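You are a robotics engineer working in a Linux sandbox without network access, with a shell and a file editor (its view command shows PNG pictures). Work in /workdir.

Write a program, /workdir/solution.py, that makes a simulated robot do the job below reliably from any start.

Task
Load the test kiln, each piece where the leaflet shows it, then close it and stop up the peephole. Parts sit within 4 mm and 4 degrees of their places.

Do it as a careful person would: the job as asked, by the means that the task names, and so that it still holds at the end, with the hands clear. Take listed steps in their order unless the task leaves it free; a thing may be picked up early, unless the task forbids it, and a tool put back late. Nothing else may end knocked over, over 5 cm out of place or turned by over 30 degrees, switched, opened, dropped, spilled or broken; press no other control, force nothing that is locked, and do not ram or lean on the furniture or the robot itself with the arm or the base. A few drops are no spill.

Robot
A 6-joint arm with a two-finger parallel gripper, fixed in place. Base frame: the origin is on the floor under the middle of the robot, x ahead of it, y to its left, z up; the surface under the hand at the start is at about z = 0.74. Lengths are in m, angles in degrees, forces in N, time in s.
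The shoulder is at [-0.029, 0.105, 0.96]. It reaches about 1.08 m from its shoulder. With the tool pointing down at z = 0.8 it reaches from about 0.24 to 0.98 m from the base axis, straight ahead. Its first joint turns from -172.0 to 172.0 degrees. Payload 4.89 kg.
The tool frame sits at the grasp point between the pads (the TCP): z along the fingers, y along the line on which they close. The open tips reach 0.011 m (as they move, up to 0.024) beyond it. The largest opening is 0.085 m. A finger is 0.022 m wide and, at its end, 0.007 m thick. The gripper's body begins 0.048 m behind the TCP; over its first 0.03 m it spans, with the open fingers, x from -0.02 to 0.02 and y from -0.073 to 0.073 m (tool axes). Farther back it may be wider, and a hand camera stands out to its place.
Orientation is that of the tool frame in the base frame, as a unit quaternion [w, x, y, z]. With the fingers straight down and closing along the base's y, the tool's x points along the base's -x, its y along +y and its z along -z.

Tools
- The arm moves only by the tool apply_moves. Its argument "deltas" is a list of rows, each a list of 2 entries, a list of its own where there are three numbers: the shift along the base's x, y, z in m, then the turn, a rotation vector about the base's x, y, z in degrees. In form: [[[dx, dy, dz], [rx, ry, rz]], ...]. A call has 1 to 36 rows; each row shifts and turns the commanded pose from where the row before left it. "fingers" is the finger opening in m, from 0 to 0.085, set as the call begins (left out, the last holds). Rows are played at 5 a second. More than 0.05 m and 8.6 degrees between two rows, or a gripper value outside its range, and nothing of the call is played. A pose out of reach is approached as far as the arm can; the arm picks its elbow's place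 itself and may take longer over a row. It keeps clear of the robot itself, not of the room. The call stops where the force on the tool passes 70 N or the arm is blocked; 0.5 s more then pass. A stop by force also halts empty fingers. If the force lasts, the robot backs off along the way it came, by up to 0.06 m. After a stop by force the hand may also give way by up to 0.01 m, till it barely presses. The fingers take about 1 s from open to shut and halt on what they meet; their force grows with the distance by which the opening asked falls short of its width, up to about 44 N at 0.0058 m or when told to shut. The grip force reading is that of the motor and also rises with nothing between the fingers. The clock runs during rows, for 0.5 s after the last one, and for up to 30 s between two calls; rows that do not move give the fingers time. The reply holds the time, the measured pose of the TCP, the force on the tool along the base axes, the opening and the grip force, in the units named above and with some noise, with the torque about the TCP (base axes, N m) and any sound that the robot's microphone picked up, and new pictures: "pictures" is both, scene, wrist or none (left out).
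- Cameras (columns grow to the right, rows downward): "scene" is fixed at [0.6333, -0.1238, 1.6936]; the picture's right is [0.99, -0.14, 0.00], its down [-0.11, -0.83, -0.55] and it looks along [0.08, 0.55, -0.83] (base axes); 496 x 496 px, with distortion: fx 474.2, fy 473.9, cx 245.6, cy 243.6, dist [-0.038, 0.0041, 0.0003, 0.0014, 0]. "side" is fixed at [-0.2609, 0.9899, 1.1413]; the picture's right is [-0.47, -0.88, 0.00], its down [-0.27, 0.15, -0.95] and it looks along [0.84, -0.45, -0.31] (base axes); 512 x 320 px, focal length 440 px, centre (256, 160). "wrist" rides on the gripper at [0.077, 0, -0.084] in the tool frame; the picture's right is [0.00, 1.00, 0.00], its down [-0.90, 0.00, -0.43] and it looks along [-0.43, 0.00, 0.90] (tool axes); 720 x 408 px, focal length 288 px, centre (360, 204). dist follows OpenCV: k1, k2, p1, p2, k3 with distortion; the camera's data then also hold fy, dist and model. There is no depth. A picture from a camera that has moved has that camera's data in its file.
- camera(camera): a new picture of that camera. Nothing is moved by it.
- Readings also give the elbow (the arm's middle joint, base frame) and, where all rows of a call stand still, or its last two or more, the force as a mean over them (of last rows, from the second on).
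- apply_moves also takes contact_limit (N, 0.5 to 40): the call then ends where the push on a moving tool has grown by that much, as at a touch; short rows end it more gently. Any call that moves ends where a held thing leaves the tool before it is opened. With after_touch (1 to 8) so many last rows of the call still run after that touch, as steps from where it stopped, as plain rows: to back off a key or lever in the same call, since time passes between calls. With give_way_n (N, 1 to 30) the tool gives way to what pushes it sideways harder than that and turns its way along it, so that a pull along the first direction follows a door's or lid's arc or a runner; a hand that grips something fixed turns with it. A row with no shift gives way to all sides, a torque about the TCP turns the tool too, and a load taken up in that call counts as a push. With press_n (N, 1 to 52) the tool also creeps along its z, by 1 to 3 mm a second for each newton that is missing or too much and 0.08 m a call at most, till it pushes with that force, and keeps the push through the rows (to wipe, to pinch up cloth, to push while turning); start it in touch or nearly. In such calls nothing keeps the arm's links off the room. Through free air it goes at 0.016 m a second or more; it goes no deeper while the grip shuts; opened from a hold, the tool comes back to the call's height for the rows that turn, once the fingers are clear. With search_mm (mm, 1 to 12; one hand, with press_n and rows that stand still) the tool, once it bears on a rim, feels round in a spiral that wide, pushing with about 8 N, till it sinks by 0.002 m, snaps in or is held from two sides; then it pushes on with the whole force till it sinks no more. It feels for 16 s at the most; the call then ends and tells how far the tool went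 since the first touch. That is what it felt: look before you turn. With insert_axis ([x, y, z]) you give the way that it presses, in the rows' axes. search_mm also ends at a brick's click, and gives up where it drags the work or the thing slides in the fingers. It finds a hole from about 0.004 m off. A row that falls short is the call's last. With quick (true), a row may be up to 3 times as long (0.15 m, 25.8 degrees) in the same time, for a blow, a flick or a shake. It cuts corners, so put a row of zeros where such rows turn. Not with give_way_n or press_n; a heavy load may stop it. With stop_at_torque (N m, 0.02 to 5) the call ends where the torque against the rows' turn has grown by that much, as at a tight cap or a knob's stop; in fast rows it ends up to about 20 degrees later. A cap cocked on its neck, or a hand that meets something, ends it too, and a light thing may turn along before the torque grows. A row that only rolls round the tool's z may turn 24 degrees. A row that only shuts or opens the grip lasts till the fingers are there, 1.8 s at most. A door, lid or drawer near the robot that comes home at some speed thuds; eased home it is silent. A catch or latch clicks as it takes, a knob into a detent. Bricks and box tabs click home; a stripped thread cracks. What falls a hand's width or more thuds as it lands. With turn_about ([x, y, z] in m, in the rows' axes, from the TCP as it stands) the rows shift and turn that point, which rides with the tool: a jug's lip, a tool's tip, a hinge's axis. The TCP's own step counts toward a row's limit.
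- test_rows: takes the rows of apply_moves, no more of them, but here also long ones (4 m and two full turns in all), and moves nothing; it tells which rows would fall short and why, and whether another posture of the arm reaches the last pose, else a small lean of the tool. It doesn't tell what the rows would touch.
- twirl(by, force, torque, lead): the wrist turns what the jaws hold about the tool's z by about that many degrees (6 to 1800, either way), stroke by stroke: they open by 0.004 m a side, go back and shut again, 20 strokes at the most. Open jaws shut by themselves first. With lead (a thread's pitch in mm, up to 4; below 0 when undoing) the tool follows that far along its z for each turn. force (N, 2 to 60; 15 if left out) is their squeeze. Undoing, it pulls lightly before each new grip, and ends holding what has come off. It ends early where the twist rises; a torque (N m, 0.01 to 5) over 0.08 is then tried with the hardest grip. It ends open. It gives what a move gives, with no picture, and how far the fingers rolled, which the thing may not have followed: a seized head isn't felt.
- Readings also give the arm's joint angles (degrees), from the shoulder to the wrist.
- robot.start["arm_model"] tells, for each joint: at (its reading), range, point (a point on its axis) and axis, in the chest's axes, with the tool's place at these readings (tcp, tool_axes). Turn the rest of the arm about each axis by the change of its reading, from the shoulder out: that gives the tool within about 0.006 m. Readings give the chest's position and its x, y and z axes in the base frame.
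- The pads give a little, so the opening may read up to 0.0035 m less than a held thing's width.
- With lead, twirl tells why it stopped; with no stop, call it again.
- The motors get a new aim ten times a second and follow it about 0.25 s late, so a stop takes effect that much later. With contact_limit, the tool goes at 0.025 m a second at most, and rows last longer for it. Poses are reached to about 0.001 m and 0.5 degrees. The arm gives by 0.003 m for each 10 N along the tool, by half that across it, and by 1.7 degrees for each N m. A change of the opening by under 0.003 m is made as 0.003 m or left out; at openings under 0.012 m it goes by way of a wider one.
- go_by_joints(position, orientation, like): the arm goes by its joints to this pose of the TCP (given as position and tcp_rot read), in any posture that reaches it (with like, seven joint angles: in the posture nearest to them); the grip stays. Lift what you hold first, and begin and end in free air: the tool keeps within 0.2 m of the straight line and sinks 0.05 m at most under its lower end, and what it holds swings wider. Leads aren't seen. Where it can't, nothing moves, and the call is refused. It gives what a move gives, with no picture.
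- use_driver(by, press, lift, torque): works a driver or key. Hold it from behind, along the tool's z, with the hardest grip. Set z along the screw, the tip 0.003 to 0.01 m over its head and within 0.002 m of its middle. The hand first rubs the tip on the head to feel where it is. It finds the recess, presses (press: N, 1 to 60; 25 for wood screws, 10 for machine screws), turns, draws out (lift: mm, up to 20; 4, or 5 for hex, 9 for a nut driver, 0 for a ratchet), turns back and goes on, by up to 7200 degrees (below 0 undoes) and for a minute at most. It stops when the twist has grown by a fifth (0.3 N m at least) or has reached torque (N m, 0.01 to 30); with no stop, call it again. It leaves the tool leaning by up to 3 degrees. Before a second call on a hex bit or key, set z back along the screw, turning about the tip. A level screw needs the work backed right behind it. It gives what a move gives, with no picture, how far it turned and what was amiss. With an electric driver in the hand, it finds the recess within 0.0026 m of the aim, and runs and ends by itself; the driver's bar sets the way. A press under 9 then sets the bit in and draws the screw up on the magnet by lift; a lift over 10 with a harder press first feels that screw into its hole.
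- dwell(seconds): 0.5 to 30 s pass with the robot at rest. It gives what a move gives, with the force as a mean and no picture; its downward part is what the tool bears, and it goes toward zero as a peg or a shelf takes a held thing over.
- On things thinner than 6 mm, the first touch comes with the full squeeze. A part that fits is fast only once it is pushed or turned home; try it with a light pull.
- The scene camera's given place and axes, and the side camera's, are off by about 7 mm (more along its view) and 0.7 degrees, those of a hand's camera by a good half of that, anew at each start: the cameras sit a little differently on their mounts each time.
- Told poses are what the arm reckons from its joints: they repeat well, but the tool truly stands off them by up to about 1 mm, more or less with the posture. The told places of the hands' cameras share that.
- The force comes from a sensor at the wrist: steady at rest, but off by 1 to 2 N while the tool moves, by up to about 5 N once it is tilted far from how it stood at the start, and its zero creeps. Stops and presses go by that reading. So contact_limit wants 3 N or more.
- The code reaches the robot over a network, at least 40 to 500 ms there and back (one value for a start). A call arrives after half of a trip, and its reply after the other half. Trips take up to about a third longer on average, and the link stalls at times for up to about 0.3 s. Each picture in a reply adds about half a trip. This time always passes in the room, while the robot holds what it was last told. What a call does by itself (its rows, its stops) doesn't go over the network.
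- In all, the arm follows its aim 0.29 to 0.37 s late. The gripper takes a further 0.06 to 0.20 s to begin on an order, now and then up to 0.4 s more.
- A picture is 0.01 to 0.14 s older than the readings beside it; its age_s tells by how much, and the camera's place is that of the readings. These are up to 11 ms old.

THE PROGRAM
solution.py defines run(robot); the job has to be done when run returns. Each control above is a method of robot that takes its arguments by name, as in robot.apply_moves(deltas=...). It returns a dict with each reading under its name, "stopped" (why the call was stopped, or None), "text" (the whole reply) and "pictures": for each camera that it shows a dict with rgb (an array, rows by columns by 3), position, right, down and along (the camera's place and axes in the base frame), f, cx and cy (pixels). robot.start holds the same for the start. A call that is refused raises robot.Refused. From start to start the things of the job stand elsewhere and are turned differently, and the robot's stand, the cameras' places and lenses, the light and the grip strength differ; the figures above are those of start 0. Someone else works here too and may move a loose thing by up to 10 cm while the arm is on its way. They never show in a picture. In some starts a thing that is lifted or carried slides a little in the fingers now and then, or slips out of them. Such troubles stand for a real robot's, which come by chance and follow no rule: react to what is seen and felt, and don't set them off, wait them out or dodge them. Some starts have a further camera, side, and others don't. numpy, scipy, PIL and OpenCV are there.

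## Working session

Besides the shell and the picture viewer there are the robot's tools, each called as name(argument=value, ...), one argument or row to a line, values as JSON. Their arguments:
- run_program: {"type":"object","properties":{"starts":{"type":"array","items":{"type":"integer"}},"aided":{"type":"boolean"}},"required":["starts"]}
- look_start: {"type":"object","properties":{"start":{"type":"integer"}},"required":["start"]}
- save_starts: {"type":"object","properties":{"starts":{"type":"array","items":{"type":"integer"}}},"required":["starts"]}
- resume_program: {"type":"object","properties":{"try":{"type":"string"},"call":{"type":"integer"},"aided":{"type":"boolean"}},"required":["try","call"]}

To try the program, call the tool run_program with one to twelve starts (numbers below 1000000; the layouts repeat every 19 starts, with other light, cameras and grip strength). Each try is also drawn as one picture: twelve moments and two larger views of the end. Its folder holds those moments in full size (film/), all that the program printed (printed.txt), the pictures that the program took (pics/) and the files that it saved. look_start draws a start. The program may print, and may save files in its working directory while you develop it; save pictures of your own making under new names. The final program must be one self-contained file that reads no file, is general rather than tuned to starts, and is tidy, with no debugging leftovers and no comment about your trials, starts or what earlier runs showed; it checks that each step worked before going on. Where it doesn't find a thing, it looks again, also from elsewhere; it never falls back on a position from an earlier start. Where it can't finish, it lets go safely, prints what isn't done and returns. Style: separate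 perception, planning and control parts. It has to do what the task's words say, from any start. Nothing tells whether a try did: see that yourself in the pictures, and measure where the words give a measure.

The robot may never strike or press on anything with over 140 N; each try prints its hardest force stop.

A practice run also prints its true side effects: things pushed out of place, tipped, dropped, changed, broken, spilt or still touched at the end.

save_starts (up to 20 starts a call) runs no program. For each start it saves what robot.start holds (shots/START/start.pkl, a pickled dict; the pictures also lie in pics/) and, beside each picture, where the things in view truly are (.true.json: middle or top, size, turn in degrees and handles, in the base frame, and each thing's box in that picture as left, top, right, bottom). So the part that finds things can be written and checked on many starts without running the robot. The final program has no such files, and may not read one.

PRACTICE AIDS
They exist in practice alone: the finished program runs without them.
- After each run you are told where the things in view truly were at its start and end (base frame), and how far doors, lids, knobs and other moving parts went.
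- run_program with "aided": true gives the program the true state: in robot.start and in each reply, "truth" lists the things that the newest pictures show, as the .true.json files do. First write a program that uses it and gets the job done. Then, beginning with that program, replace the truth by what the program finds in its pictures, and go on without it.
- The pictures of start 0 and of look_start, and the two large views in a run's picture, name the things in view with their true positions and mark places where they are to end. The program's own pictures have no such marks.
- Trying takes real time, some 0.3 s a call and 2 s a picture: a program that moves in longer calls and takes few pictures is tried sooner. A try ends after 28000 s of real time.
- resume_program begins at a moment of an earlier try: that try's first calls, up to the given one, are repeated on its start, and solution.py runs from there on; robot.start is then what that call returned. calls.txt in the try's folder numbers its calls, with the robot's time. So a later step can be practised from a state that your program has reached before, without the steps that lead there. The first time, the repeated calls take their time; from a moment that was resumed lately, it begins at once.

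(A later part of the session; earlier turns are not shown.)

View /workdir/view/s0.png

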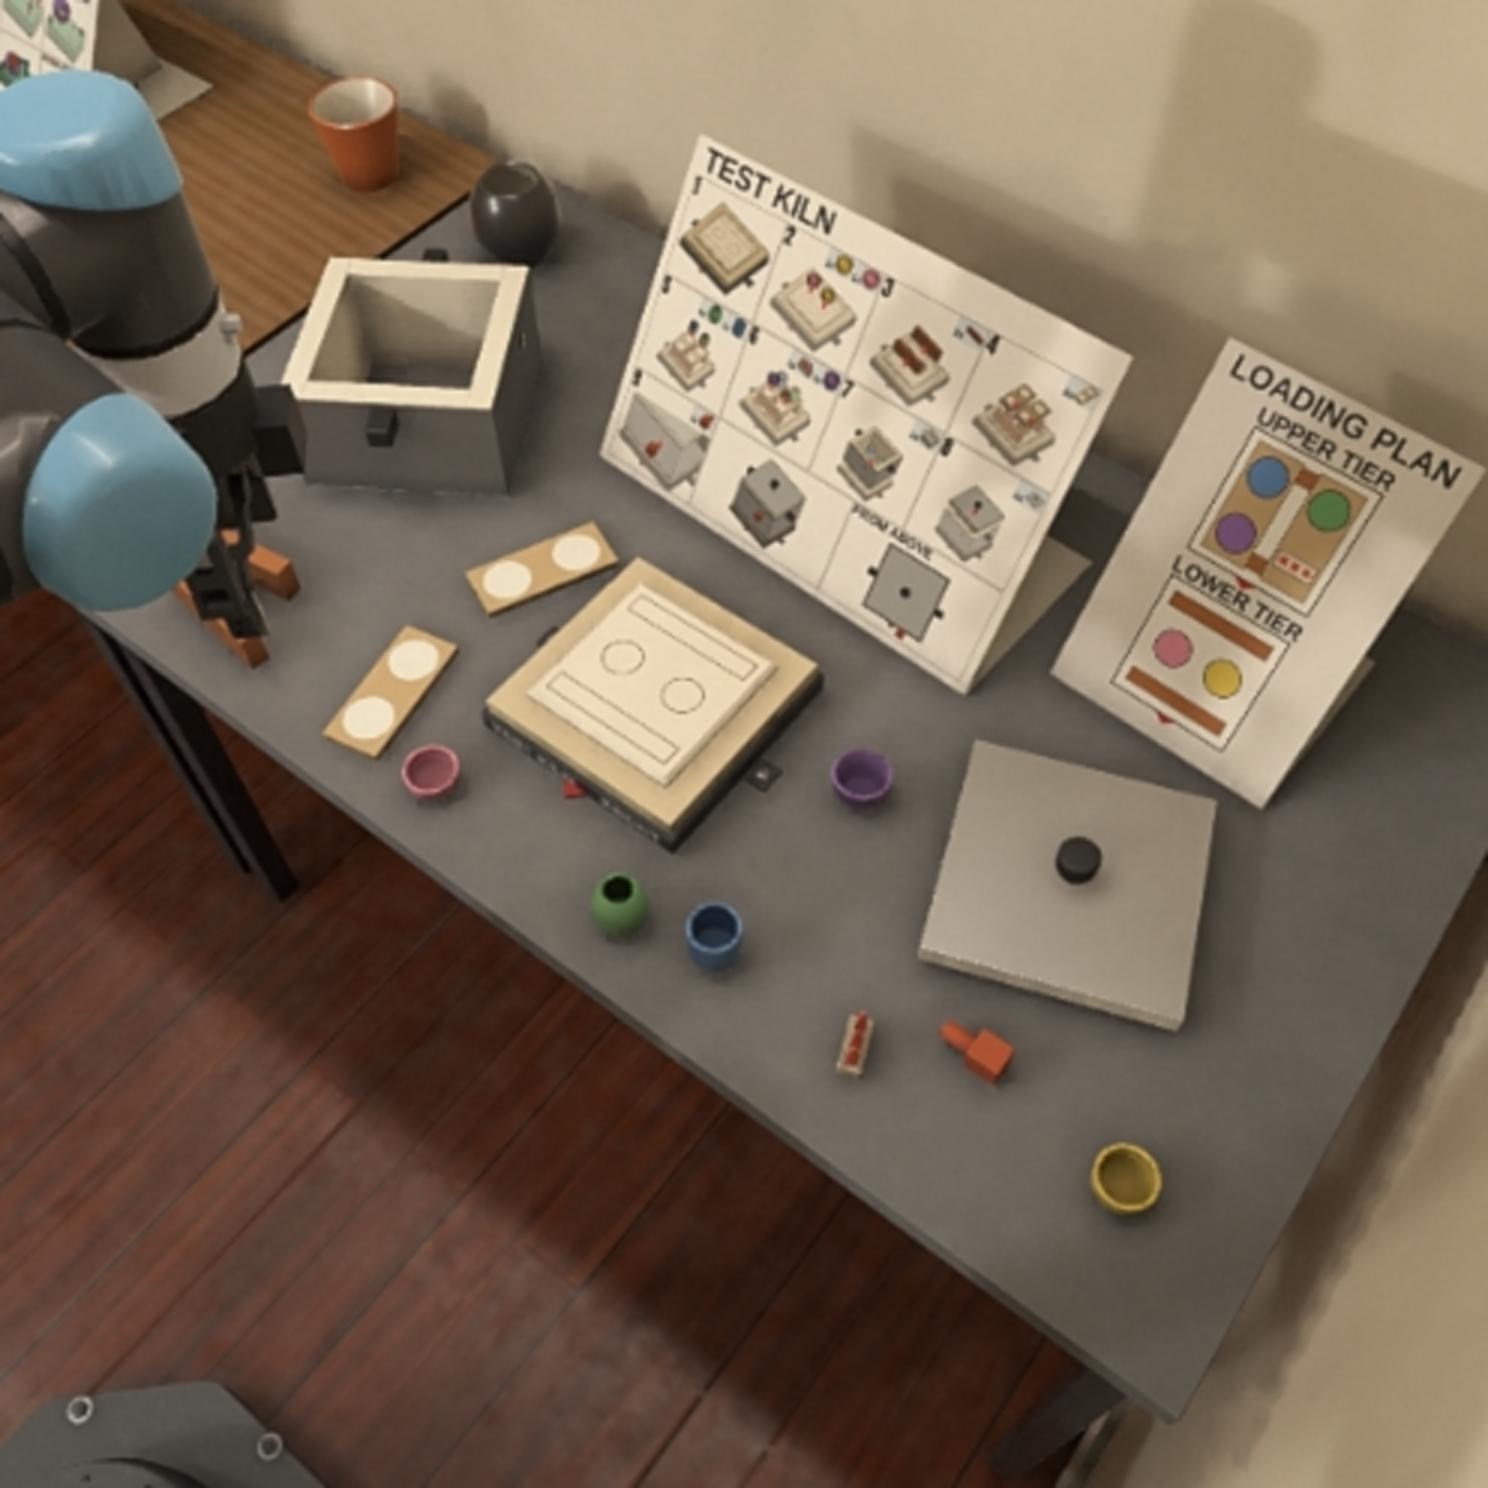

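View /workdir/view/scenes0.png

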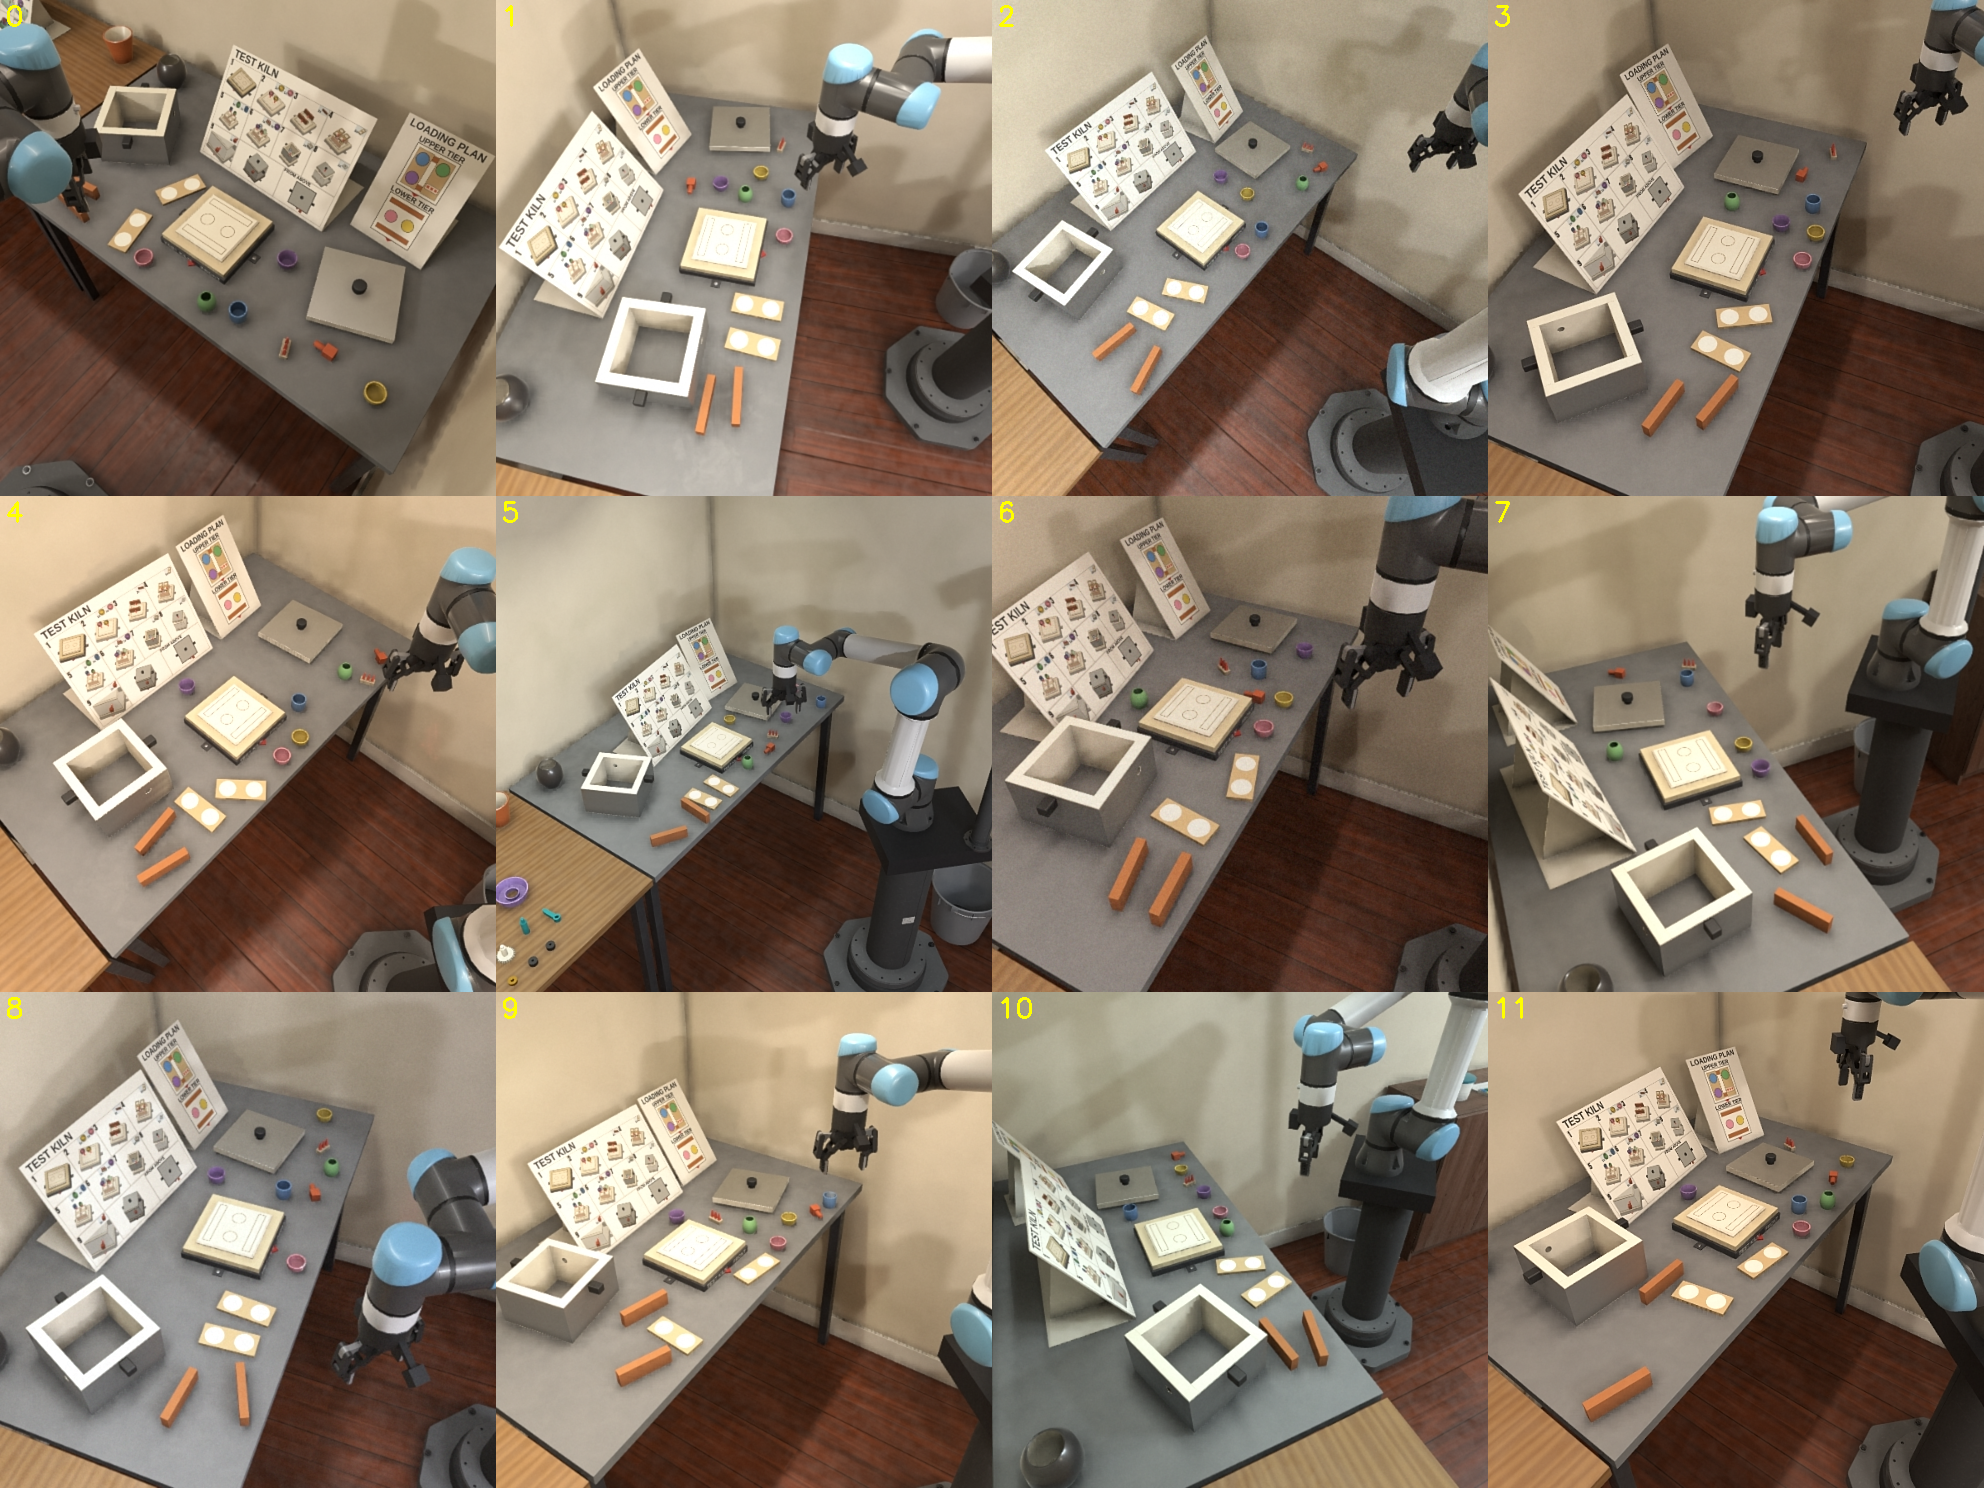

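View /workdir/view/scenes1.png

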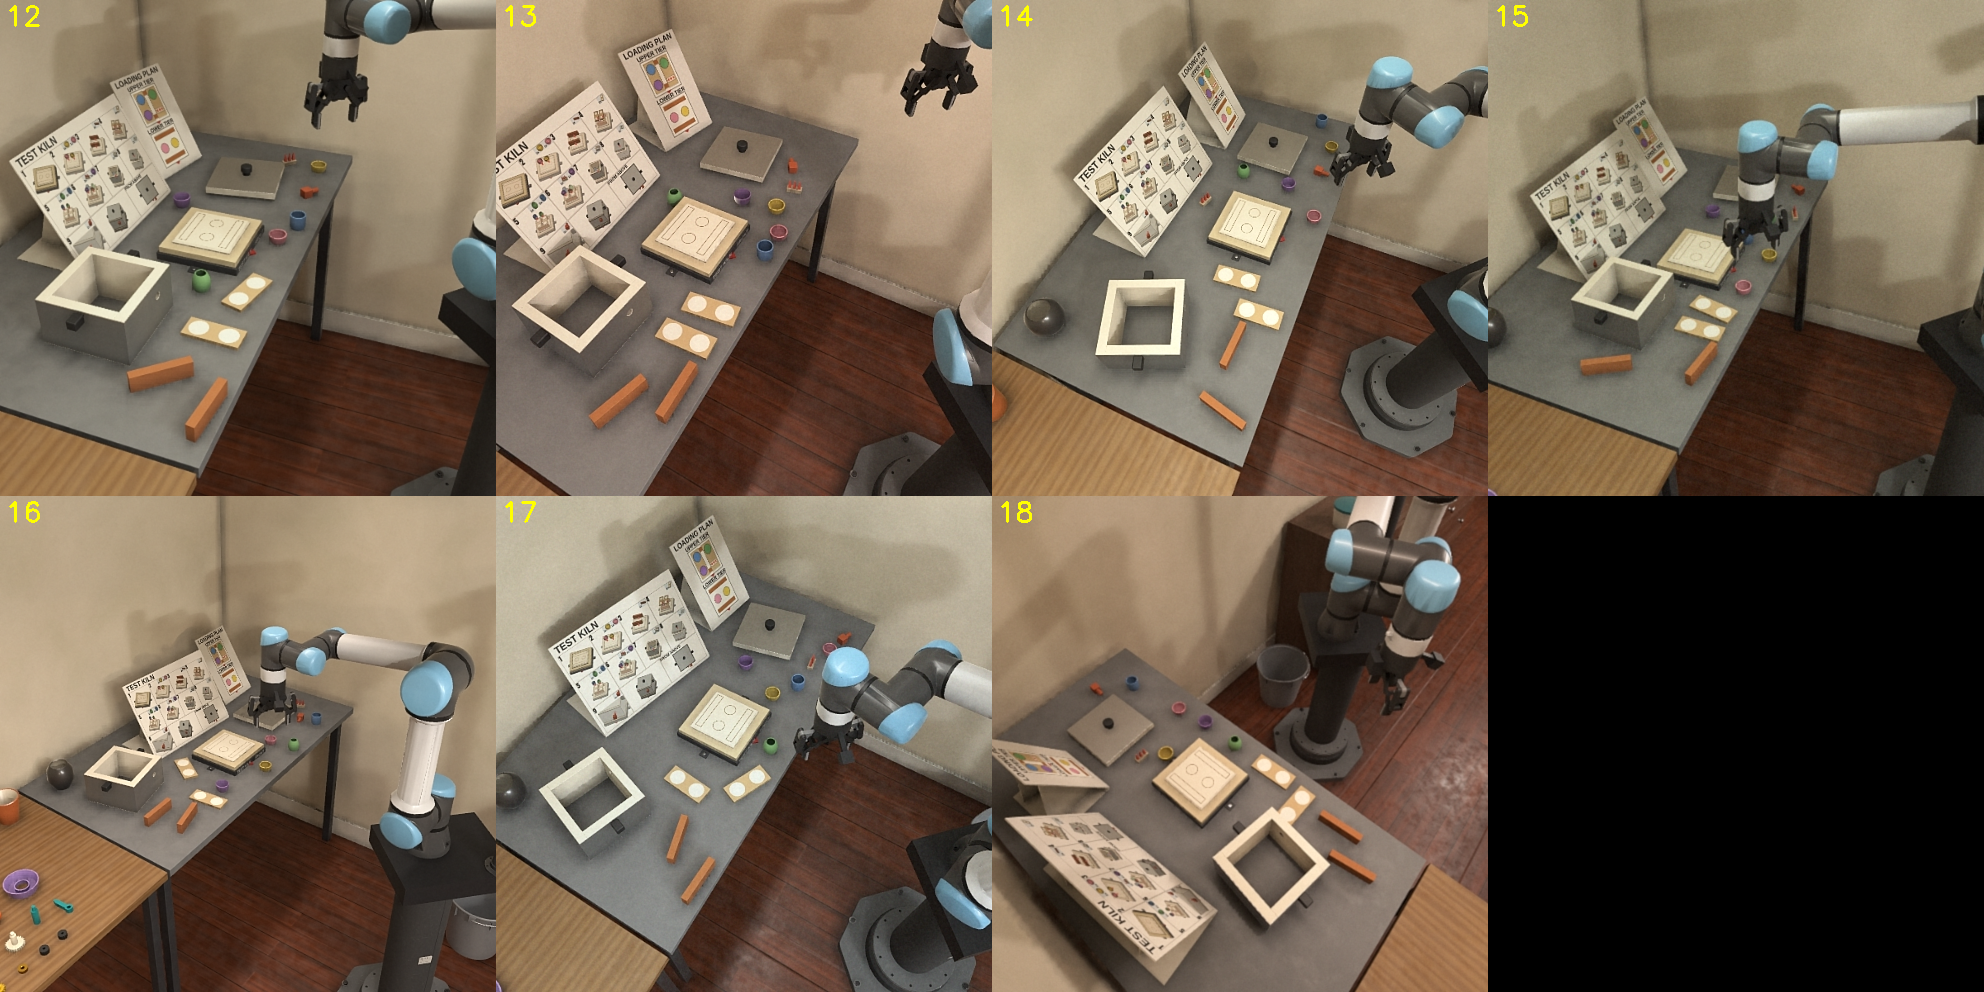

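```bash
cd /workdir && python3 -c "
import pickle, numpy as np, cv2, json
w=[]
for i in range(19):
    s=pickle.load(open(f'shots/{i}/start.pkl','rb'))
    im=s['pictures']['wrist']['rgb'].copy();cv2.putText(im,str(i),(5,25),0,0.9,(255,255,0),2);w.append(cv2.resize(im,(480,272)))
    t=json.load(open(f'shots/{i}/pics/000_scene.true.json'))['things']
    print(i,len(t))
    for x in t: print('   ',x['name'][:14].ljust(14),x['centre'],x['size'],x['yaw'],x['tilt'],'r=%.2f'%np.hypot(*x['centre'][:2]), {k:v for k,v in x.items() if k not in ('name','centre','size','yaw','tilt','foot_top_z','box')} or '')
w.append(w[0]*0)
cv2.imwrite(f'view/wr.png',np.vstack([np.hstack(w[j:j+4]) for j in range(0,20,4)])[...,::-1])
" | awk 'NR<=100 || /^[0-9]/ || /wall|lid|bung/'
```

```text
0 13
    kiln prop      [0.279, 0.694, 0.759] [0.12, 0.018, 0.038] -51.0 0 r=0.75 
    kiln shelf     [0.428, 0.6, 0.744] [0.052, 0.124, 0.009] -33.0 0 r=0.74 
    kiln prop      [0.294, 0.756, 0.759] [0.12, 0.018, 0.038] -37.0 0 r=0.81 
    kiln shelf     [0.559, 0.717, 0.744] [0.052, 0.124, 0.009] -69.0 0 r=0.91 
    pink unfired d [0.462, 0.508, 0.751] [0.044, 0.044, 0.022] 83.0 0 r=0.69 
    yellow unfired [0.915, 0.125, 0.751] [0.044, 0.044, 0.022] -119.0 0 r=0.92 
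    blue unfired c [0.666, 0.334, 0.759] [0.04, 0.04, 0.038] 7.0 0 r=0.75 
    green unfired  [0.6, 0.371, 0.761] [0.042, 0.042, 0.042] -79.0 0 r=0.71 
    purple unfired [0.796, 0.455, 0.754] [0.046, 0.046, 0.028] 132.0 0 r=0.92 
    witness cone p [0.755, 0.244, 0.758] [0.042, 0.018, 0.036] 66.0 0 r=0.79 
    kiln wall sect [0.459, 0.925, 0.795] [0.25, 0.19, 0.11] 78.0 0 r=1.03 
    kiln lid       [0.937, 0.351, 0.766] [0.19, 0.19, 0.052] 155.0 0 r=1.00 
    peephole bung  [0.836, 0.231, 0.752] [0.024, 0.05, 0.024] 45.0 0 r=0.87 
1 13
    kiln prop      [0.284, 0.848, 0.759] [0.12, 0.018, 0.038] -43.0 0 r=0.89 
    kiln shelf     [0.344, 0.685, 0.744] [0.052, 0.124, 0.009] -48.0 0 r=0.77 
    kiln prop      [0.261, 0.782, 0.759] [0.12, 0.018, 0.038] 143.0 0 r=0.82 
    kiln shelf     [0.416, 0.621, 0.744] [0.052, 0.124, 0.009] -46.0 0 r=0.75 
    pink unfired d [0.544, 0.446, 0.751] [0.044, 0.044, 0.022] -59.0 0 r=0.70 
    yellow unfired [0.767, 0.366, 0.751] [0.044, 0.044, 0.022] 135.0 0 r=0.85 
    blue unfired c [0.641, 0.36, 0.759] [0.04, 0.04, 0.038] 73.0 0 r=0.74 
    green unfired  [0.722, 0.453, 0.761] [0.042, 0.042, 0.042] 24.0 0 r=0.85 
    purple unfired [0.794, 0.491, 0.754] [0.046, 0.046, 0.028] -21.0 0 r=0.93 
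    witness cone p [0.828, 0.245, 0.758] [0.042, 0.018, 0.036] -54.0 0 r=0.86 
    kiln wall sect [0.431, 0.883, 0.795] [0.25, 0.19, 0.11] -42.0 0 r=0.98 
    kiln lid       [0.963, 0.31, 0.766] [0.19, 0.19, 0.052] 55.0 0 r=1.01 
    peephole bung  [0.839, 0.568, 0.752] [0.024, 0.05, 0.024] 53.0 0 r=1.01 
2 13
    kiln prop      [0.23, 0.721, 0.759] [0.12, 0.018, 0.038] -30.0 0 r=0.76 
    kiln shelf     [0.386, 0.714, 0.744] [0.052, 0.124, 0.009] -32.0 0 r=0.81 
    kiln prop      [0.312, 0.805, 0.759] [0.12, 0.018, 0.038] 127.0 0 r=0.86 
    kiln shelf     [0.444, 0.616, 0.744] [0.052, 0.124, 0.009] -19.0 0 r=0.76 
    pink unfired d [0.549, 0.44, 0.751] [0.044, 0.044, 0.022] -22.0 0 r=0.70 
    yellow unfired [0.761, 0.4, 0.751] [0.044, 0.044, 0.022] -86.0 0 r=0.86 
    blue unfired c [0.614, 0.374, 0.759] [0.04, 0.04, 0.038] -101.0 0 r=0.72 
    green unfired  [0.783, 0.213, 0.761] [0.042, 0.042, 0.042] -120.0 0 r=0.81 
    purple unfired [0.842, 0.48, 0.754] [0.046, 0.046, 0.028] -67.0 0 r=0.97 
    witness cone p [0.946, 0.159, 0.758] [0.042, 0.018, 0.036] 60.0 0 r=0.96 
    kiln wall sect [0.521, 0.93, 0.795] [0.25, 0.19, 0.11] -37.0 0 r=1.07 
    kiln lid       [0.963, 0.356, 0.766] [0.19, 0.19, 0.052] -48.0 0 r=1.03 
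    peephole bung  [0.849, 0.137, 0.752] [0.024, 0.05, 0.024] 22.0 0 r=0.86 
3 13
    kiln prop      [0.247, 0.756, 0.759] [0.12, 0.018, 0.038] 121.0 0 r=0.80 
    kiln shelf     [0.365, 0.702, 0.744] [0.052, 0.124, 0.009] -53.0 0 r=0.79 
    kiln prop      [0.278, 0.861, 0.759] [0.12, 0.018, 0.038] 125.0 0 r=0.90 
    kiln shelf     [0.431, 0.617, 0.744] [0.052, 0.124, 0.009] -17.0 0 r=0.75 
    pink unfired d [0.521, 0.42, 0.751] [0.044, 0.044, 0.022] 78.0 0 r=0.67 
    yellow unfired [0.591, 0.346, 0.751] [0.044, 0.044, 0.022] -9.0 0 r=0.68 
    blue unfired c [0.684, 0.305, 0.759] [0.04, 0.04, 0.038] 160.0 0 r=0.75 
    green unfired  [0.779, 0.499, 0.761] [0.042, 0.042, 0.042] 84.0 0 r=0.93 
    purple unfired [0.654, 0.413, 0.754] [0.046, 0.046, 0.028] 135.0 0 r=0.77 
    witness cone p [0.861, 0.142, 0.758] [0.042, 0.018, 0.036] -23.0 0 r=0.87 
    kiln wall sect [0.435, 0.973, 0.795] [0.25, 0.19, 0.11] 90.0 0 r=1.07 
    kiln lid       [0.901, 0.368, 0.766] [0.19, 0.19, 0.052] -45.0 0 r=0.97 
    peephole bung  [0.813, 0.267, 0.752] [0.024, 0.05, 0.024] -142.0 0 r=0.86 
4 13
    kiln prop      [0.278, 0.692, 0.759] [0.12, 0.018, 0.038] -59.0 0 r=0.75 
    kiln shelf     [0.42, 0.616, 0.744] [0.052, 0.124, 0.009] -41.0 0 r=0.75 
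    kiln prop      [0.362, 0.716, 0.759] [0.12, 0.018, 0.038] -37.0 0 r=0.80 
    kiln shelf     [0.468, 0.515, 0.744] [0.052, 0.124, 0.009] 175.0 0 r=0.70 
    pink unfired d [0.554, 0.406, 0.751] [0.044, 0.044, 0.022] -164.0 0 r=0.69 
    yellow unfired [0.609, 0.354, 0.751] [0.044, 0.044, 0.022] -77.0 0 r=0.70 
    blue unfired c [0.72, 0.347, 0.759] [0.04, 0.04, 0.038] 175.0 0 r=0.80 
    green unfired  [0.83, 0.2, 0.761] [0.042, 0.042, 0.042] -52.0 0 r=0.85 
    purple unfired [0.793, 0.658, 0.754] [0.046, 0.046, 0.028] -15.0 0 r=1.03 
    witness cone p [0.801, 0.136, 0.758] [0.042, 0.018, 0.036] 67.0 0 r=0.81 
    kiln wall sect [0.491, 0.817, 0.795] [0.25, 0.19, 0.11] -50.0 0 r=0.95 
    kiln lid       [1.009, 0.31, 0.766] [0.19, 0.19, 0.052] -130.0 0 r=1.06 
    peephole bung  [0.895, 0.082, 0.752] [0.024, 0.05, 0.024] -76.0 0 r=0.90 
5 13
    kiln prop      [0.243, 0.676, 0.759] [0.12, 0.018, 0.038] 39.0 0 r=0.72 
    kiln shelf     [0.308, 0.642, 0.744] [0.052, 0.124, 0.009] -41.0 0 r=0.71 
    kiln prop      [0.139, 0.771, 0.759] [0.12, 0.018, 0.038] -77.0 0 r=0.78 
    kiln shelf     [0.364, 0.571, 0.744] [0.052, 0.124, 0.009] -48.0 0 r=0.68 
    pink unfired d [0.912, 0.181, 0.751] [0.044, 0.044, 0.022] -148.0 0 r=0.93 
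    yellow unfired [0.737, 0.485, 0.751] [0.044, 0.044, 0.022] 144.0 0 r=0.88 
    blue unfired c [0.785, 0.098, 0.759] [0.04, 0.04, 0.038] 142.0 0 r=0.79 
    green unfired  [0.458, 0.461, 0.761] [0.042, 0.042, 0.042] 72.0 0 r=0.65 
    purple unfired [0.71, 0.262, 0.754] [0.046, 0.046, 0.028] -26.0 0 r=0.76 
    witness cone p [0.612, 0.334, 0.758] [0.042, 0.018, 0.036] -113.0 0 r=0.70 
    kiln wall sect [0.378, 0.923, 0.795] [0.25, 0.19, 0.11] 72.0 0 r=1.00 
    kiln lid       [0.846, 0.361, 0.766] [0.19, 0.19, 0.052] -35.0 0 r=0.92 
    peephole bung  [0.529, 0.368, 0.752] [0.024, 0.05, 0.024] 43.0 0 r=0.64 
6 13
    kiln prop      [0.191, 0.754, 0.759] [0.12, 0.018, 0.038] -40.0 0 r=0.78 
    kiln shelf     [0.329, 0.698, 0.744] [0.052, 0.124, 0.009] -52.0 0 r=0.77 
    kiln prop      [0.241, 0.815, 0.759] [0.12, 0.018, 0.038] 147.0 0 r=0.85 
    kiln shelf     [0.403, 0.554, 0.744] [0.052, 0.124, 0.009] 63.0 0 r=0.69 
    pink unfired d [0.519, 0.465, 0.751] [0.044, 0.044, 0.022] 103.0 0 r=0.70 
    yellow unfired [0.603, 0.38, 0.751] [0.044, 0.044, 0.022] 51.0 0 r=0.71 
    blue unfired c [0.734, 0.395, 0.759] [0.04, 0.04, 0.038] 0.0 0 r=0.83 
    green unfired  [0.712, 0.709, 0.761] [0.042, 0.042, 0.042] 57.0 0 r=1.00 
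    purple unfired [0.785, 0.241, 0.754] [0.046, 0.046, 0.028] -158.0 0 r=0.82 
    witness cone p [0.783, 0.474, 0.758] [0.042, 0.018, 0.036] -168.0 0 r=0.92 
    kiln wall sect [0.451, 0.855, 0.795] [0.25, 0.19, 0.11] -39.0 0 r=0.97 
    kiln lid       [0.948, 0.325, 0.766] [0.19, 0.19, 0.052] 45.0 0 r=1.00 
    peephole bung  [0.643, 0.441, 0.752] [0.024, 0.05, 0.024] -45.0 0 r=0.78 
7 13
    kiln prop      [0.119, 0.641, 0.759] [0.12, 0.018, 0.038] -42.0 0 r=0.65 
    kiln wall sect [0.309, 0.904, 0.795] [0.25, 0.19, 0.11] 145.0 0 r=0.96 
    kiln lid       [0.733, 0.346, 0.766] [0.19, 0.19, 0.052] -60.0 0 r=0.81 
    peephole bung  [0.85, 0.209, 0.752] [0.024, 0.05, 0.024] -83.0 0 r=0.88 
8 13
    kiln wall sect [0.466, 0.948, 0.795] [0.25, 0.19, 0.11] -160.0 0 r=1.06 
    kiln lid       [0.936, 0.349, 0.766] [0.19, 0.19, 0.052] -54.0 0 r=1.00 
    peephole bung  [0.694, 0.309, 0.752] [0.024, 0.05, 0.024] -106.0 0 r=0.76 
9 13
    kiln wall sect [0.493, 0.932, 0.795] [0.25, 0.19, 0.11] 56.0 0 r=1.05 
    kiln lid       [0.892, 0.378, 0.766] [0.19, 0.19, 0.052] 150.0 0 r=0.97 
    peephole bung  [0.732, 0.218, 0.752] [0.024, 0.05, 0.024] 99.0 0 r=0.76 
10 13
    kiln wall sect [0.316, 0.865, 0.795] [0.25, 0.19, 0.11] 155.0 0 r=0.92 
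    kiln lid       [0.825, 0.331, 0.766] [0.19, 0.19, 0.052] 127.0 0 r=0.89 
    peephole bung  [0.761, 0.075, 0.752] [0.024, 0.05, 0.024] 145.0 0 r=0.76 
11 13
    kiln wall sect [0.862, -0.311, 0.795] [0.25, 0.19, 0.11] 40.0 0 r=0.92 
    kiln lid       [0.352, -0.712, 0.766] [0.19, 0.19, 0.052] -138.0 0 r=0.79 
    peephole bung  [0.188, -0.615, 0.752] [0.024, 0.05, 0.024] -21.0 0 r=0.64 
12 13
    kiln wall sect [0.431, 0.753, 0.795] [0.25, 0.19, 0.11] -45.0 0 r=0.87 
    kiln lid       [0.861, 0.241, 0.766] [0.19, 0.19, 0.052] -36.0 0 r=0.89 
    peephole bung  [0.718, 0.117, 0.752] [0.024, 0.05, 0.024] -176.0 0 r=0.73 
13 13
    kiln wall sect [0.479, 0.761, 0.795] [0.25, 0.19, 0.11] -49.0 0 r=0.90 
    kiln lid       [0.931, 0.283, 0.766] [0.19, 0.19, 0.052] 143.0 0 r=0.97 
    peephole bung  [0.841, 0.159, 0.752] [0.024, 0.05, 0.024] -104.0 0 r=0.86 
14 13
    kiln wall sect [0.333, 0.822, 0.795] [0.25, 0.19, 0.11] -22.0 0 r=0.89 
    kiln lid       [0.821, 0.245, 0.766] [0.19, 0.19, 0.052] -46.0 0 r=0.86 
    peephole bung  [0.653, 0.142, 0.752] [0.024, 0.05, 0.024] 127.0 0 r=0.67 
15 13
    kiln wall sect [0.539, 0.785, 0.795] [0.25, 0.19, 0.11] -46.0 0 r=0.95 
    kiln lid       [0.995, 0.236, 0.766] [0.19, 0.19, 0.052] -127.0 0 r=1.02 
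    peephole bung  [0.906, 0.09, 0.752] [0.024, 0.05, 0.024] -75.0 0 r=0.91 
16 13
    kiln wall sect [0.553, 0.873, 0.795] [0.25, 0.19, 0.11] -32.0 0 r=1.03 
    kiln lid       [0.982, 0.293, 0.766] [0.19, 0.19, 0.052] 135.0 0 r=1.02 
    peephole bung  [0.914, 0.162, 0.752] [0.024, 0.05, 0.024] 63.0 0 r=0.93 
17 13
    kiln wall sect [0.461, 0.87, 0.795] [0.25, 0.19, 0.11] 27.0 0 r=0.98 
    kiln lid       [0.962, 0.262, 0.766] [0.19, 0.19, 0.052] 147.0 0 r=1.00 
    peephole bung  [0.873, 0.033, 0.752] [0.024, 0.05, 0.024] -153.0 0 r=0.87 
18 13
    kiln wall sect [0.41, 0.827, 0.795] [0.25, 0.19, 0.11] -53.0 0 r=0.92 
    kiln lid       [0.85, 0.356, 0.766] [0.19, 0.19, 0.052] -44.0 0 r=0.92 
    peephole bung  [0.913, 0.192, 0.752] [0.024, 0.05, 0.024] 41.0 0 r=0.93 
```

View /workdir/view/wr.png

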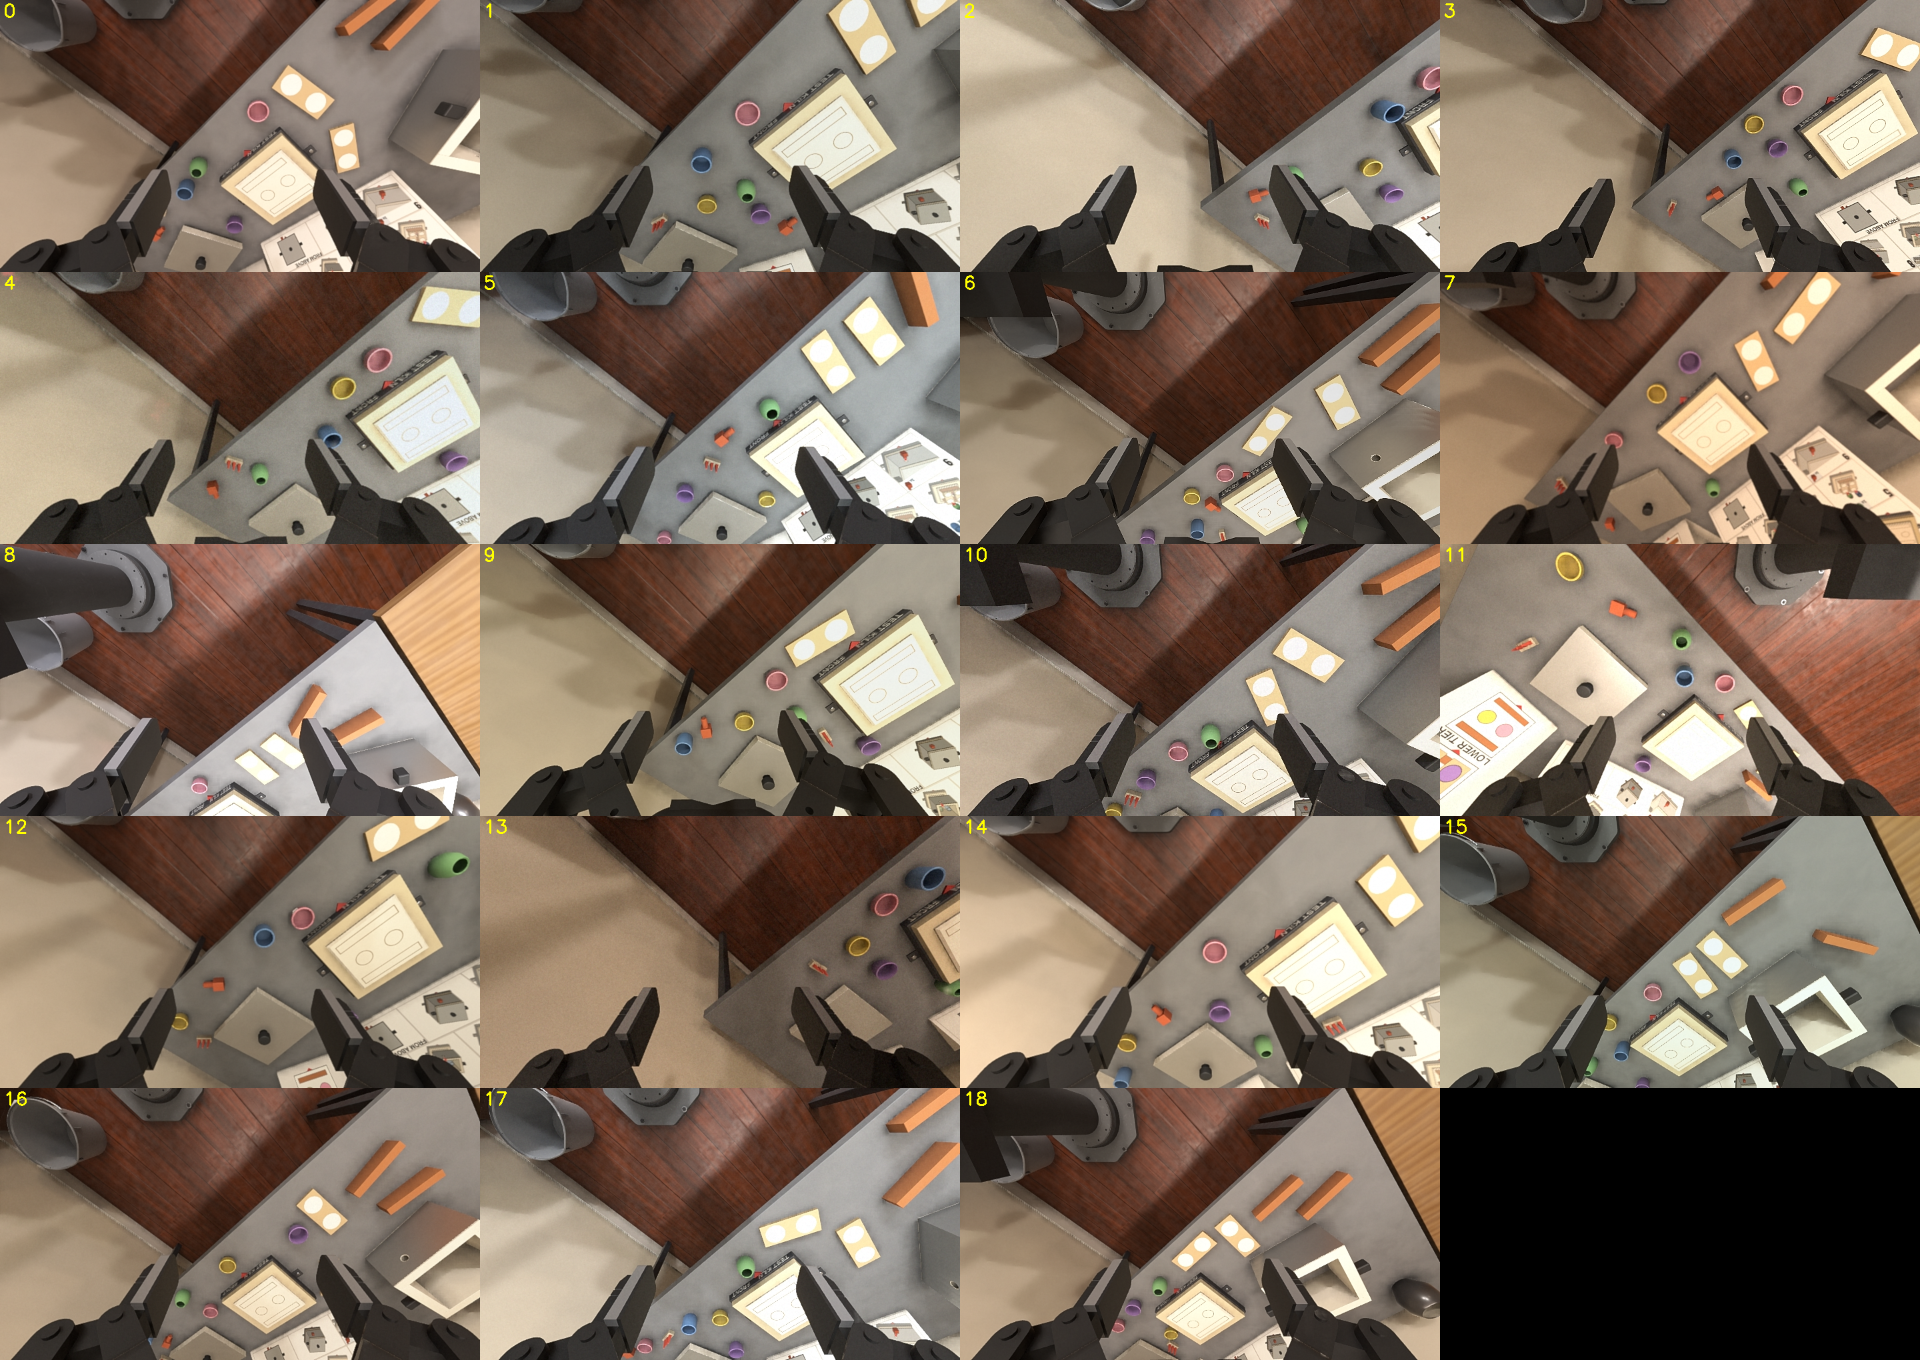

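```bash
cd /workdir && mkdir -p dev && cat > dev/base.py <<'EOF'
import numpy as np, cv2, pickle, json
from scipy.spatial.transform import Rotation as Rot

CAM_P = np.array([0.077, 0, -0.084])
def quat_R(q): return Rot.from_quat([q[1], q[2], q[3], q[0]]).as_matrix()
def rz(a): return Rot.from_euler('z', a, degrees=True).as_matrix()
def ry(a): return Rot.from_euler('y', a, degrees=True).as_matrix()
def rx(a): return Rot.from_euler('x', a, degrees=True).as_matrix()
DOWN = np.diag([-1., 1, -1])
def tool_R(heading, lean=0):
    """fingers down, camera looking toward heading; lean>0 tips the fingers toward heading"""
    return rz(heading) @ ry(-lean) @ DOWN

class Arm:
    def __init__(s, robot):
        s.r = robot; s.last = robot.start
        s.p = np.array(s.last['position']); s.R = quat_R(s.last['tcp_rot'])
        s.shots = []
    def go(s, p, R=None, step=0.04, **kw):
        R = s.R if R is None else R
        p = np.array(p, float)
        d = p - s.p; rv = Rot.from_matrix(R @ s.R.T).as_rotvec(degrees=True)
        n = max(1, int(np.ceil(max(np.linalg.norm(d) / step, np.linalg.norm(rv) / 8))))
        rows = [[list(d / n), list(rv / n)]] * n
        while rows:
            s.last = s.r.apply_moves(deltas=rows[:36], **kw); rows = rows[36:]
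        s.p, s.R = p, R
        err = np.array(s.last['position']) - p
        if s.last['stopped'] or np.linalg.norm(err) > .003:
            print('  go', np.round(p, 3), 'err', np.round(err, 4), s.last['stopped'])
            s.p = np.array(s.last['position']); s.R = quat_R(s.last['tcp_rot'])
        return s.last
    def shot(s, cam='wrist'):
        r = s.r.camera(camera=cam)
        s.shots.append(r); return r
    def look(s, target, heading, lean, dist):
        R = tool_R(heading, lean)
        along = R @ np.array([-0.43, 0, 0.903])
        p = np.array(target) - along * dist - R @ CAM_P
        s.go(p, R); return s.shot()
EOF
cat > dev/ex1.py <<'EOF'
def run(robot):
    a = Arm(robot)
    a.go(a.p, fingers=0.085)
    h = 52
    a.look([0.62, 0.53, 0.76], h, -20, 0.33)
    print(a.last['text']); print(a.shots[-1].keys(), a.shots[-1]['text'])
    a.look([0.62, 0.53, 0.76], h, 0, 0.25)
    a.look([0.76, 0.74, 0.86], h, 25, 0.35)
    a.look([0.76, 0.74, 0.86], h, 25, 0.25)
    a.shot('scene')
    pickle.dump(a.shots, open('ex1.pkl', 'wb'))
EOF
cat dev/base.py dev/ex1.py > solution.py
python3 - <<'EOF'
import pickle, numpy as np
s=pickle.load(open('/workdir/shots/0/start.pkl','rb'))
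c=s['pictures']['scene']
def ray(u,v): return c['along']+c['right']*(u-c['cx'])/c['f']+c['down']*(v-c['cy'])/c['f']
def hit(u,v,z): 
    r=ray(u/3,v/3); return c['position']+r*(z-c['position'][2])/r[2]
for n,(u,v,z) in dict(base=(652,680,.77),lf_bl=(600,457,.74),lf_br=(968,692,.74),pl_bl=(1053,672,.74),pl_br=(1263,806,.74),tab=(1175,1412,.74),tab2=(90,610,.74),tab3=(560,185,.74)).items(): print(n,hit(u,v,z))
EOF
```

```text
base [0.6571829  0.53882394 0.77      ]
lf_bl [0.63702955 0.81790202 0.74      ]
lf_br [0.91288324 0.51272924 0.74      ]
pl_bl [0.98702512 0.52279626 0.74      ]
pl_br [1.11531682 0.37544518 0.74      ]
tab [ 0.91649467 -0.02957241  0.74      ]
tab2 [0.1916119  0.69908707 0.74      ]
tab3 [0.62861999 1.22547822 0.74      ]
```

```bash
cd /workdir && cat > dev/ex1.py <<'EOF'
def run(robot):
    a = Arm(robot)
    a.go(a.p, fingers=0.085)
    h = 42
    a.look([0.657, 0.539, 0.76], h, -20, 0.30)
    print(a.last['text']); print(a.shots[-1].keys(), a.shots[-1]['text'])
    u = np.array([np.cos(np.radians(h)), np.sin(np.radians(h)), 0]); v = np.array([-u[1], u[0], 0])
    c = np.array([0.82, 0.705, 0.87])
    a.look(c + [0, 0, .05], h, 35, 0.33)
    for dz in (0.10, 0.02):
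        for dv in (0.11, 0, -0.11):
            a.look(c + v * dv + (u * .5 + [0, 0, 1]) * dz, h, 30, 0.185)
    a.look(c + [0, 0, .05], h, 35, 0.33)
    a.look([1.09, 0.485, 0.92], h, 35, 0.33)
    a.look([1.09, 0.485, 0.92], h, 35, 0.22)
    pickle.dump(a.shots, open('ex1.pkl', 'wb'))
EOF
cat dev/base.py dev/ex1.py > solution.py
```

```text
(no output)
```

run_program(
  starts=[0],
)

```text
start 0: the program ran to its end; ended at 22 s after 23 calls; force stops 0; side effects: none; picture: runs/002_start0/film.png
truly, at the start (base frame, m): kiln prop middle [0.279, 0.694, 0.759], turned -51.0 degrees; kiln shelf middle [0.428, 0.6, 0.744], turned -33.0 degrees; kiln prop middle [0.294, 0.756, 0.759], turned -37.0 degrees; kiln shelf middle [0.559, 0.717, 0.744], turned -69.0 degrees; pink unfired dish middle [0.462, 0.508, 0.751], turned 83.0 degrees; yellow unfired dish middle [0.915, 0.125, 0.751], turned -119.0 degrees; blue unfired cup middle [0.666, 0.334, 0.759], turned 7.0 degrees; green unfired vase middle [0.6, 0.371, 0.761], turned -79.0 degrees; purple unfired bowl middle [0.796, 0.455, 0.754], turned 132.0 degrees; witness cone pack middle [0.755, 0.244, 0.758], turned 66.0 degrees; kiln wall section middle [0.459, 0.925, 0.795], turned 78.0 degrees; kiln lid middle [0.937, 0.351, 0.766], turned 155.0 degrees; peephole bung middle [0.836, 0.231, 0.752], turned 45.0 degrees
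truly, at the end (base frame, m): kiln prop middle [0.279, 0.694, 0.759], turned -51.0 degrees; kiln shelf middle [0.428, 0.6, 0.744], turned -33.0 degrees; kiln prop middle [0.294, 0.756, 0.759], turned -37.0 degrees; kiln shelf middle [0.559, 0.717, 0.744], turned -69.0 degrees; pink unfired dish middle [0.462, 0.508, 0.751], turned 83.0 degrees; yellow unfired dish middle [0.915, 0.125, 0.751], turned -119.0 degrees; blue unfired cup middle [0.666, 0.334, 0.759], turned 7.0 degrees; green unfired vase middle [0.6, 0.371, 0.761], turned -79.0 degrees; purple unfired bowl middle [0.796, 0.455, 0.754], turned 132.0 degrees; witness cone pack middle [0.755, 0.244, 0.758], turned 66.0 degrees; kiln wall section middle [0.459, 0.925, 0.795], turned 78.0 degrees; kiln lid middle [0.937, 0.351, 0.766], turned 155.0 degrees; peephole bung middle [0.836, 0.231, 0.752], turned 45.0 degrees; kiln loading plan middle [1.112, 0.535, 0.873], turned -49.0 degrees; test kiln leaflet middle [0.83, 0.756, 0.873], turned -49.0 degrees
  go [0.668 0.549 0.953] err [-0.0177 -0.006   0.0064] None
t: 3.5
position: [0.6505, 0.5431, 0.9598]
tcp_rot: [-0.15, -0.332, 0.929, -0.059]
wrist_force: [0.5, 0.3, -0.3]
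wrist_torque: [-0.05, 0.07, -0.01]
gripper_width: 0.0852
finger_force: 0.0
joint angles: [33.7, 70.4, 0.0, 2.1, 54.1, 92.4, -5.2]
elbow: [0.389, 0.2278, 1.1031]
out of reach, approached as far as the arm can: row 8 (row 8: joint 3 at its end (1 is at the shoulder); short by 0.02 m and 3.0 degrees)
joints allow a turn about the tool's z of: [180.0, -170.0]
chest position: [-0.0, 0.0, 0.9599]
chest axes: [[1.0, 0.0, 0.0], [0.0, 1.0, 0.0], [0.0, 0.0, 1.0]]
dict_keys(['stopped', 'text', 'taken', 'pictures']) taken
  go [0.751 0.791 1.041] err [-0.0165 -0.0503  0.0031] None
  go [0.825 0.709 1.041] err [-0.0853  0.028   0.0023] None
  go [0.898 0.627 1.041] err [-0.1445  0.0979  0.0028] None
  go [1.03  0.431 1.004] err [-0.0386 -0.0318  0.0264] None
```

```bash
cd /workdir && ls runs/002_start0 runs/002_start0/pics; cat runs/002_start0/calls.txt | head -30; python3 - <<'EOF'
import pickle, numpy as np, cv2
S=pickle.load(open('/workdir/runs/002_start0/ex1.pkl','rb'))
ims=[s['pictures']['wrist']['rgb'][::-1,::-1] for s in S]
ims.append(ims[0]*0)
cv2.imwrite('view/a.png',np.vstack([np.hstack(ims[j:j+3]) for j in range(0,12,3)])[...,::-1])
print(S[0]['pictures']['wrist'].keys())
EOF
```

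```text
runs/002_start0:
calls.txt
ex1.pkl
film
film.png
pics
printed.txt
solution.py

runs/002_start0/pics:
000_scene.json
000_scene.png
000_side.json
000_side.png
000_wrist.json
000_wrist.png
003_wrist.json
003_wrist.png
006_wrist.json
006_wrist.png
008_wrist.json
008_wrist.png
010_wrist.json
010_wrist.png
012_wrist.json
012_wrist.png
015_wrist.json
015_wrist.png
017_wrist.json
017_wrist.png
019_wrist.json
019_wrist.png
022_wrist.json
022_wrist.png
024_wrist.json
024_wrist.png
026_wrist.json
026_wrist.png
1 0.9 s apply_moves
2 3.5 s apply_moves
3 3.6 s camera
4 5.9 s apply_moves
5 6.0 s camera
6 8.0 s apply_moves
7 8.2 s camera
8 9.2 s apply_moves
9 9.3 s camera
10 10.3 s apply_moves
11 10.5 s camera
12 11.9 s apply_moves
13 12.1 s camera
14 13.5 s apply_moves
15 13.6 s camera
16 15.1 s apply_moves
17 15.2 s camera
18 17.4 s apply_moves
19 17.5 s camera
20 20.1 s apply_moves
21 20.3 s camera
22 21.5 s apply_moves
23 21.6 s camera
dict_keys(['position', 'right', 'down', 'along', 'f', 'cx', 'cy', 'age_s', 'rgb'])
```

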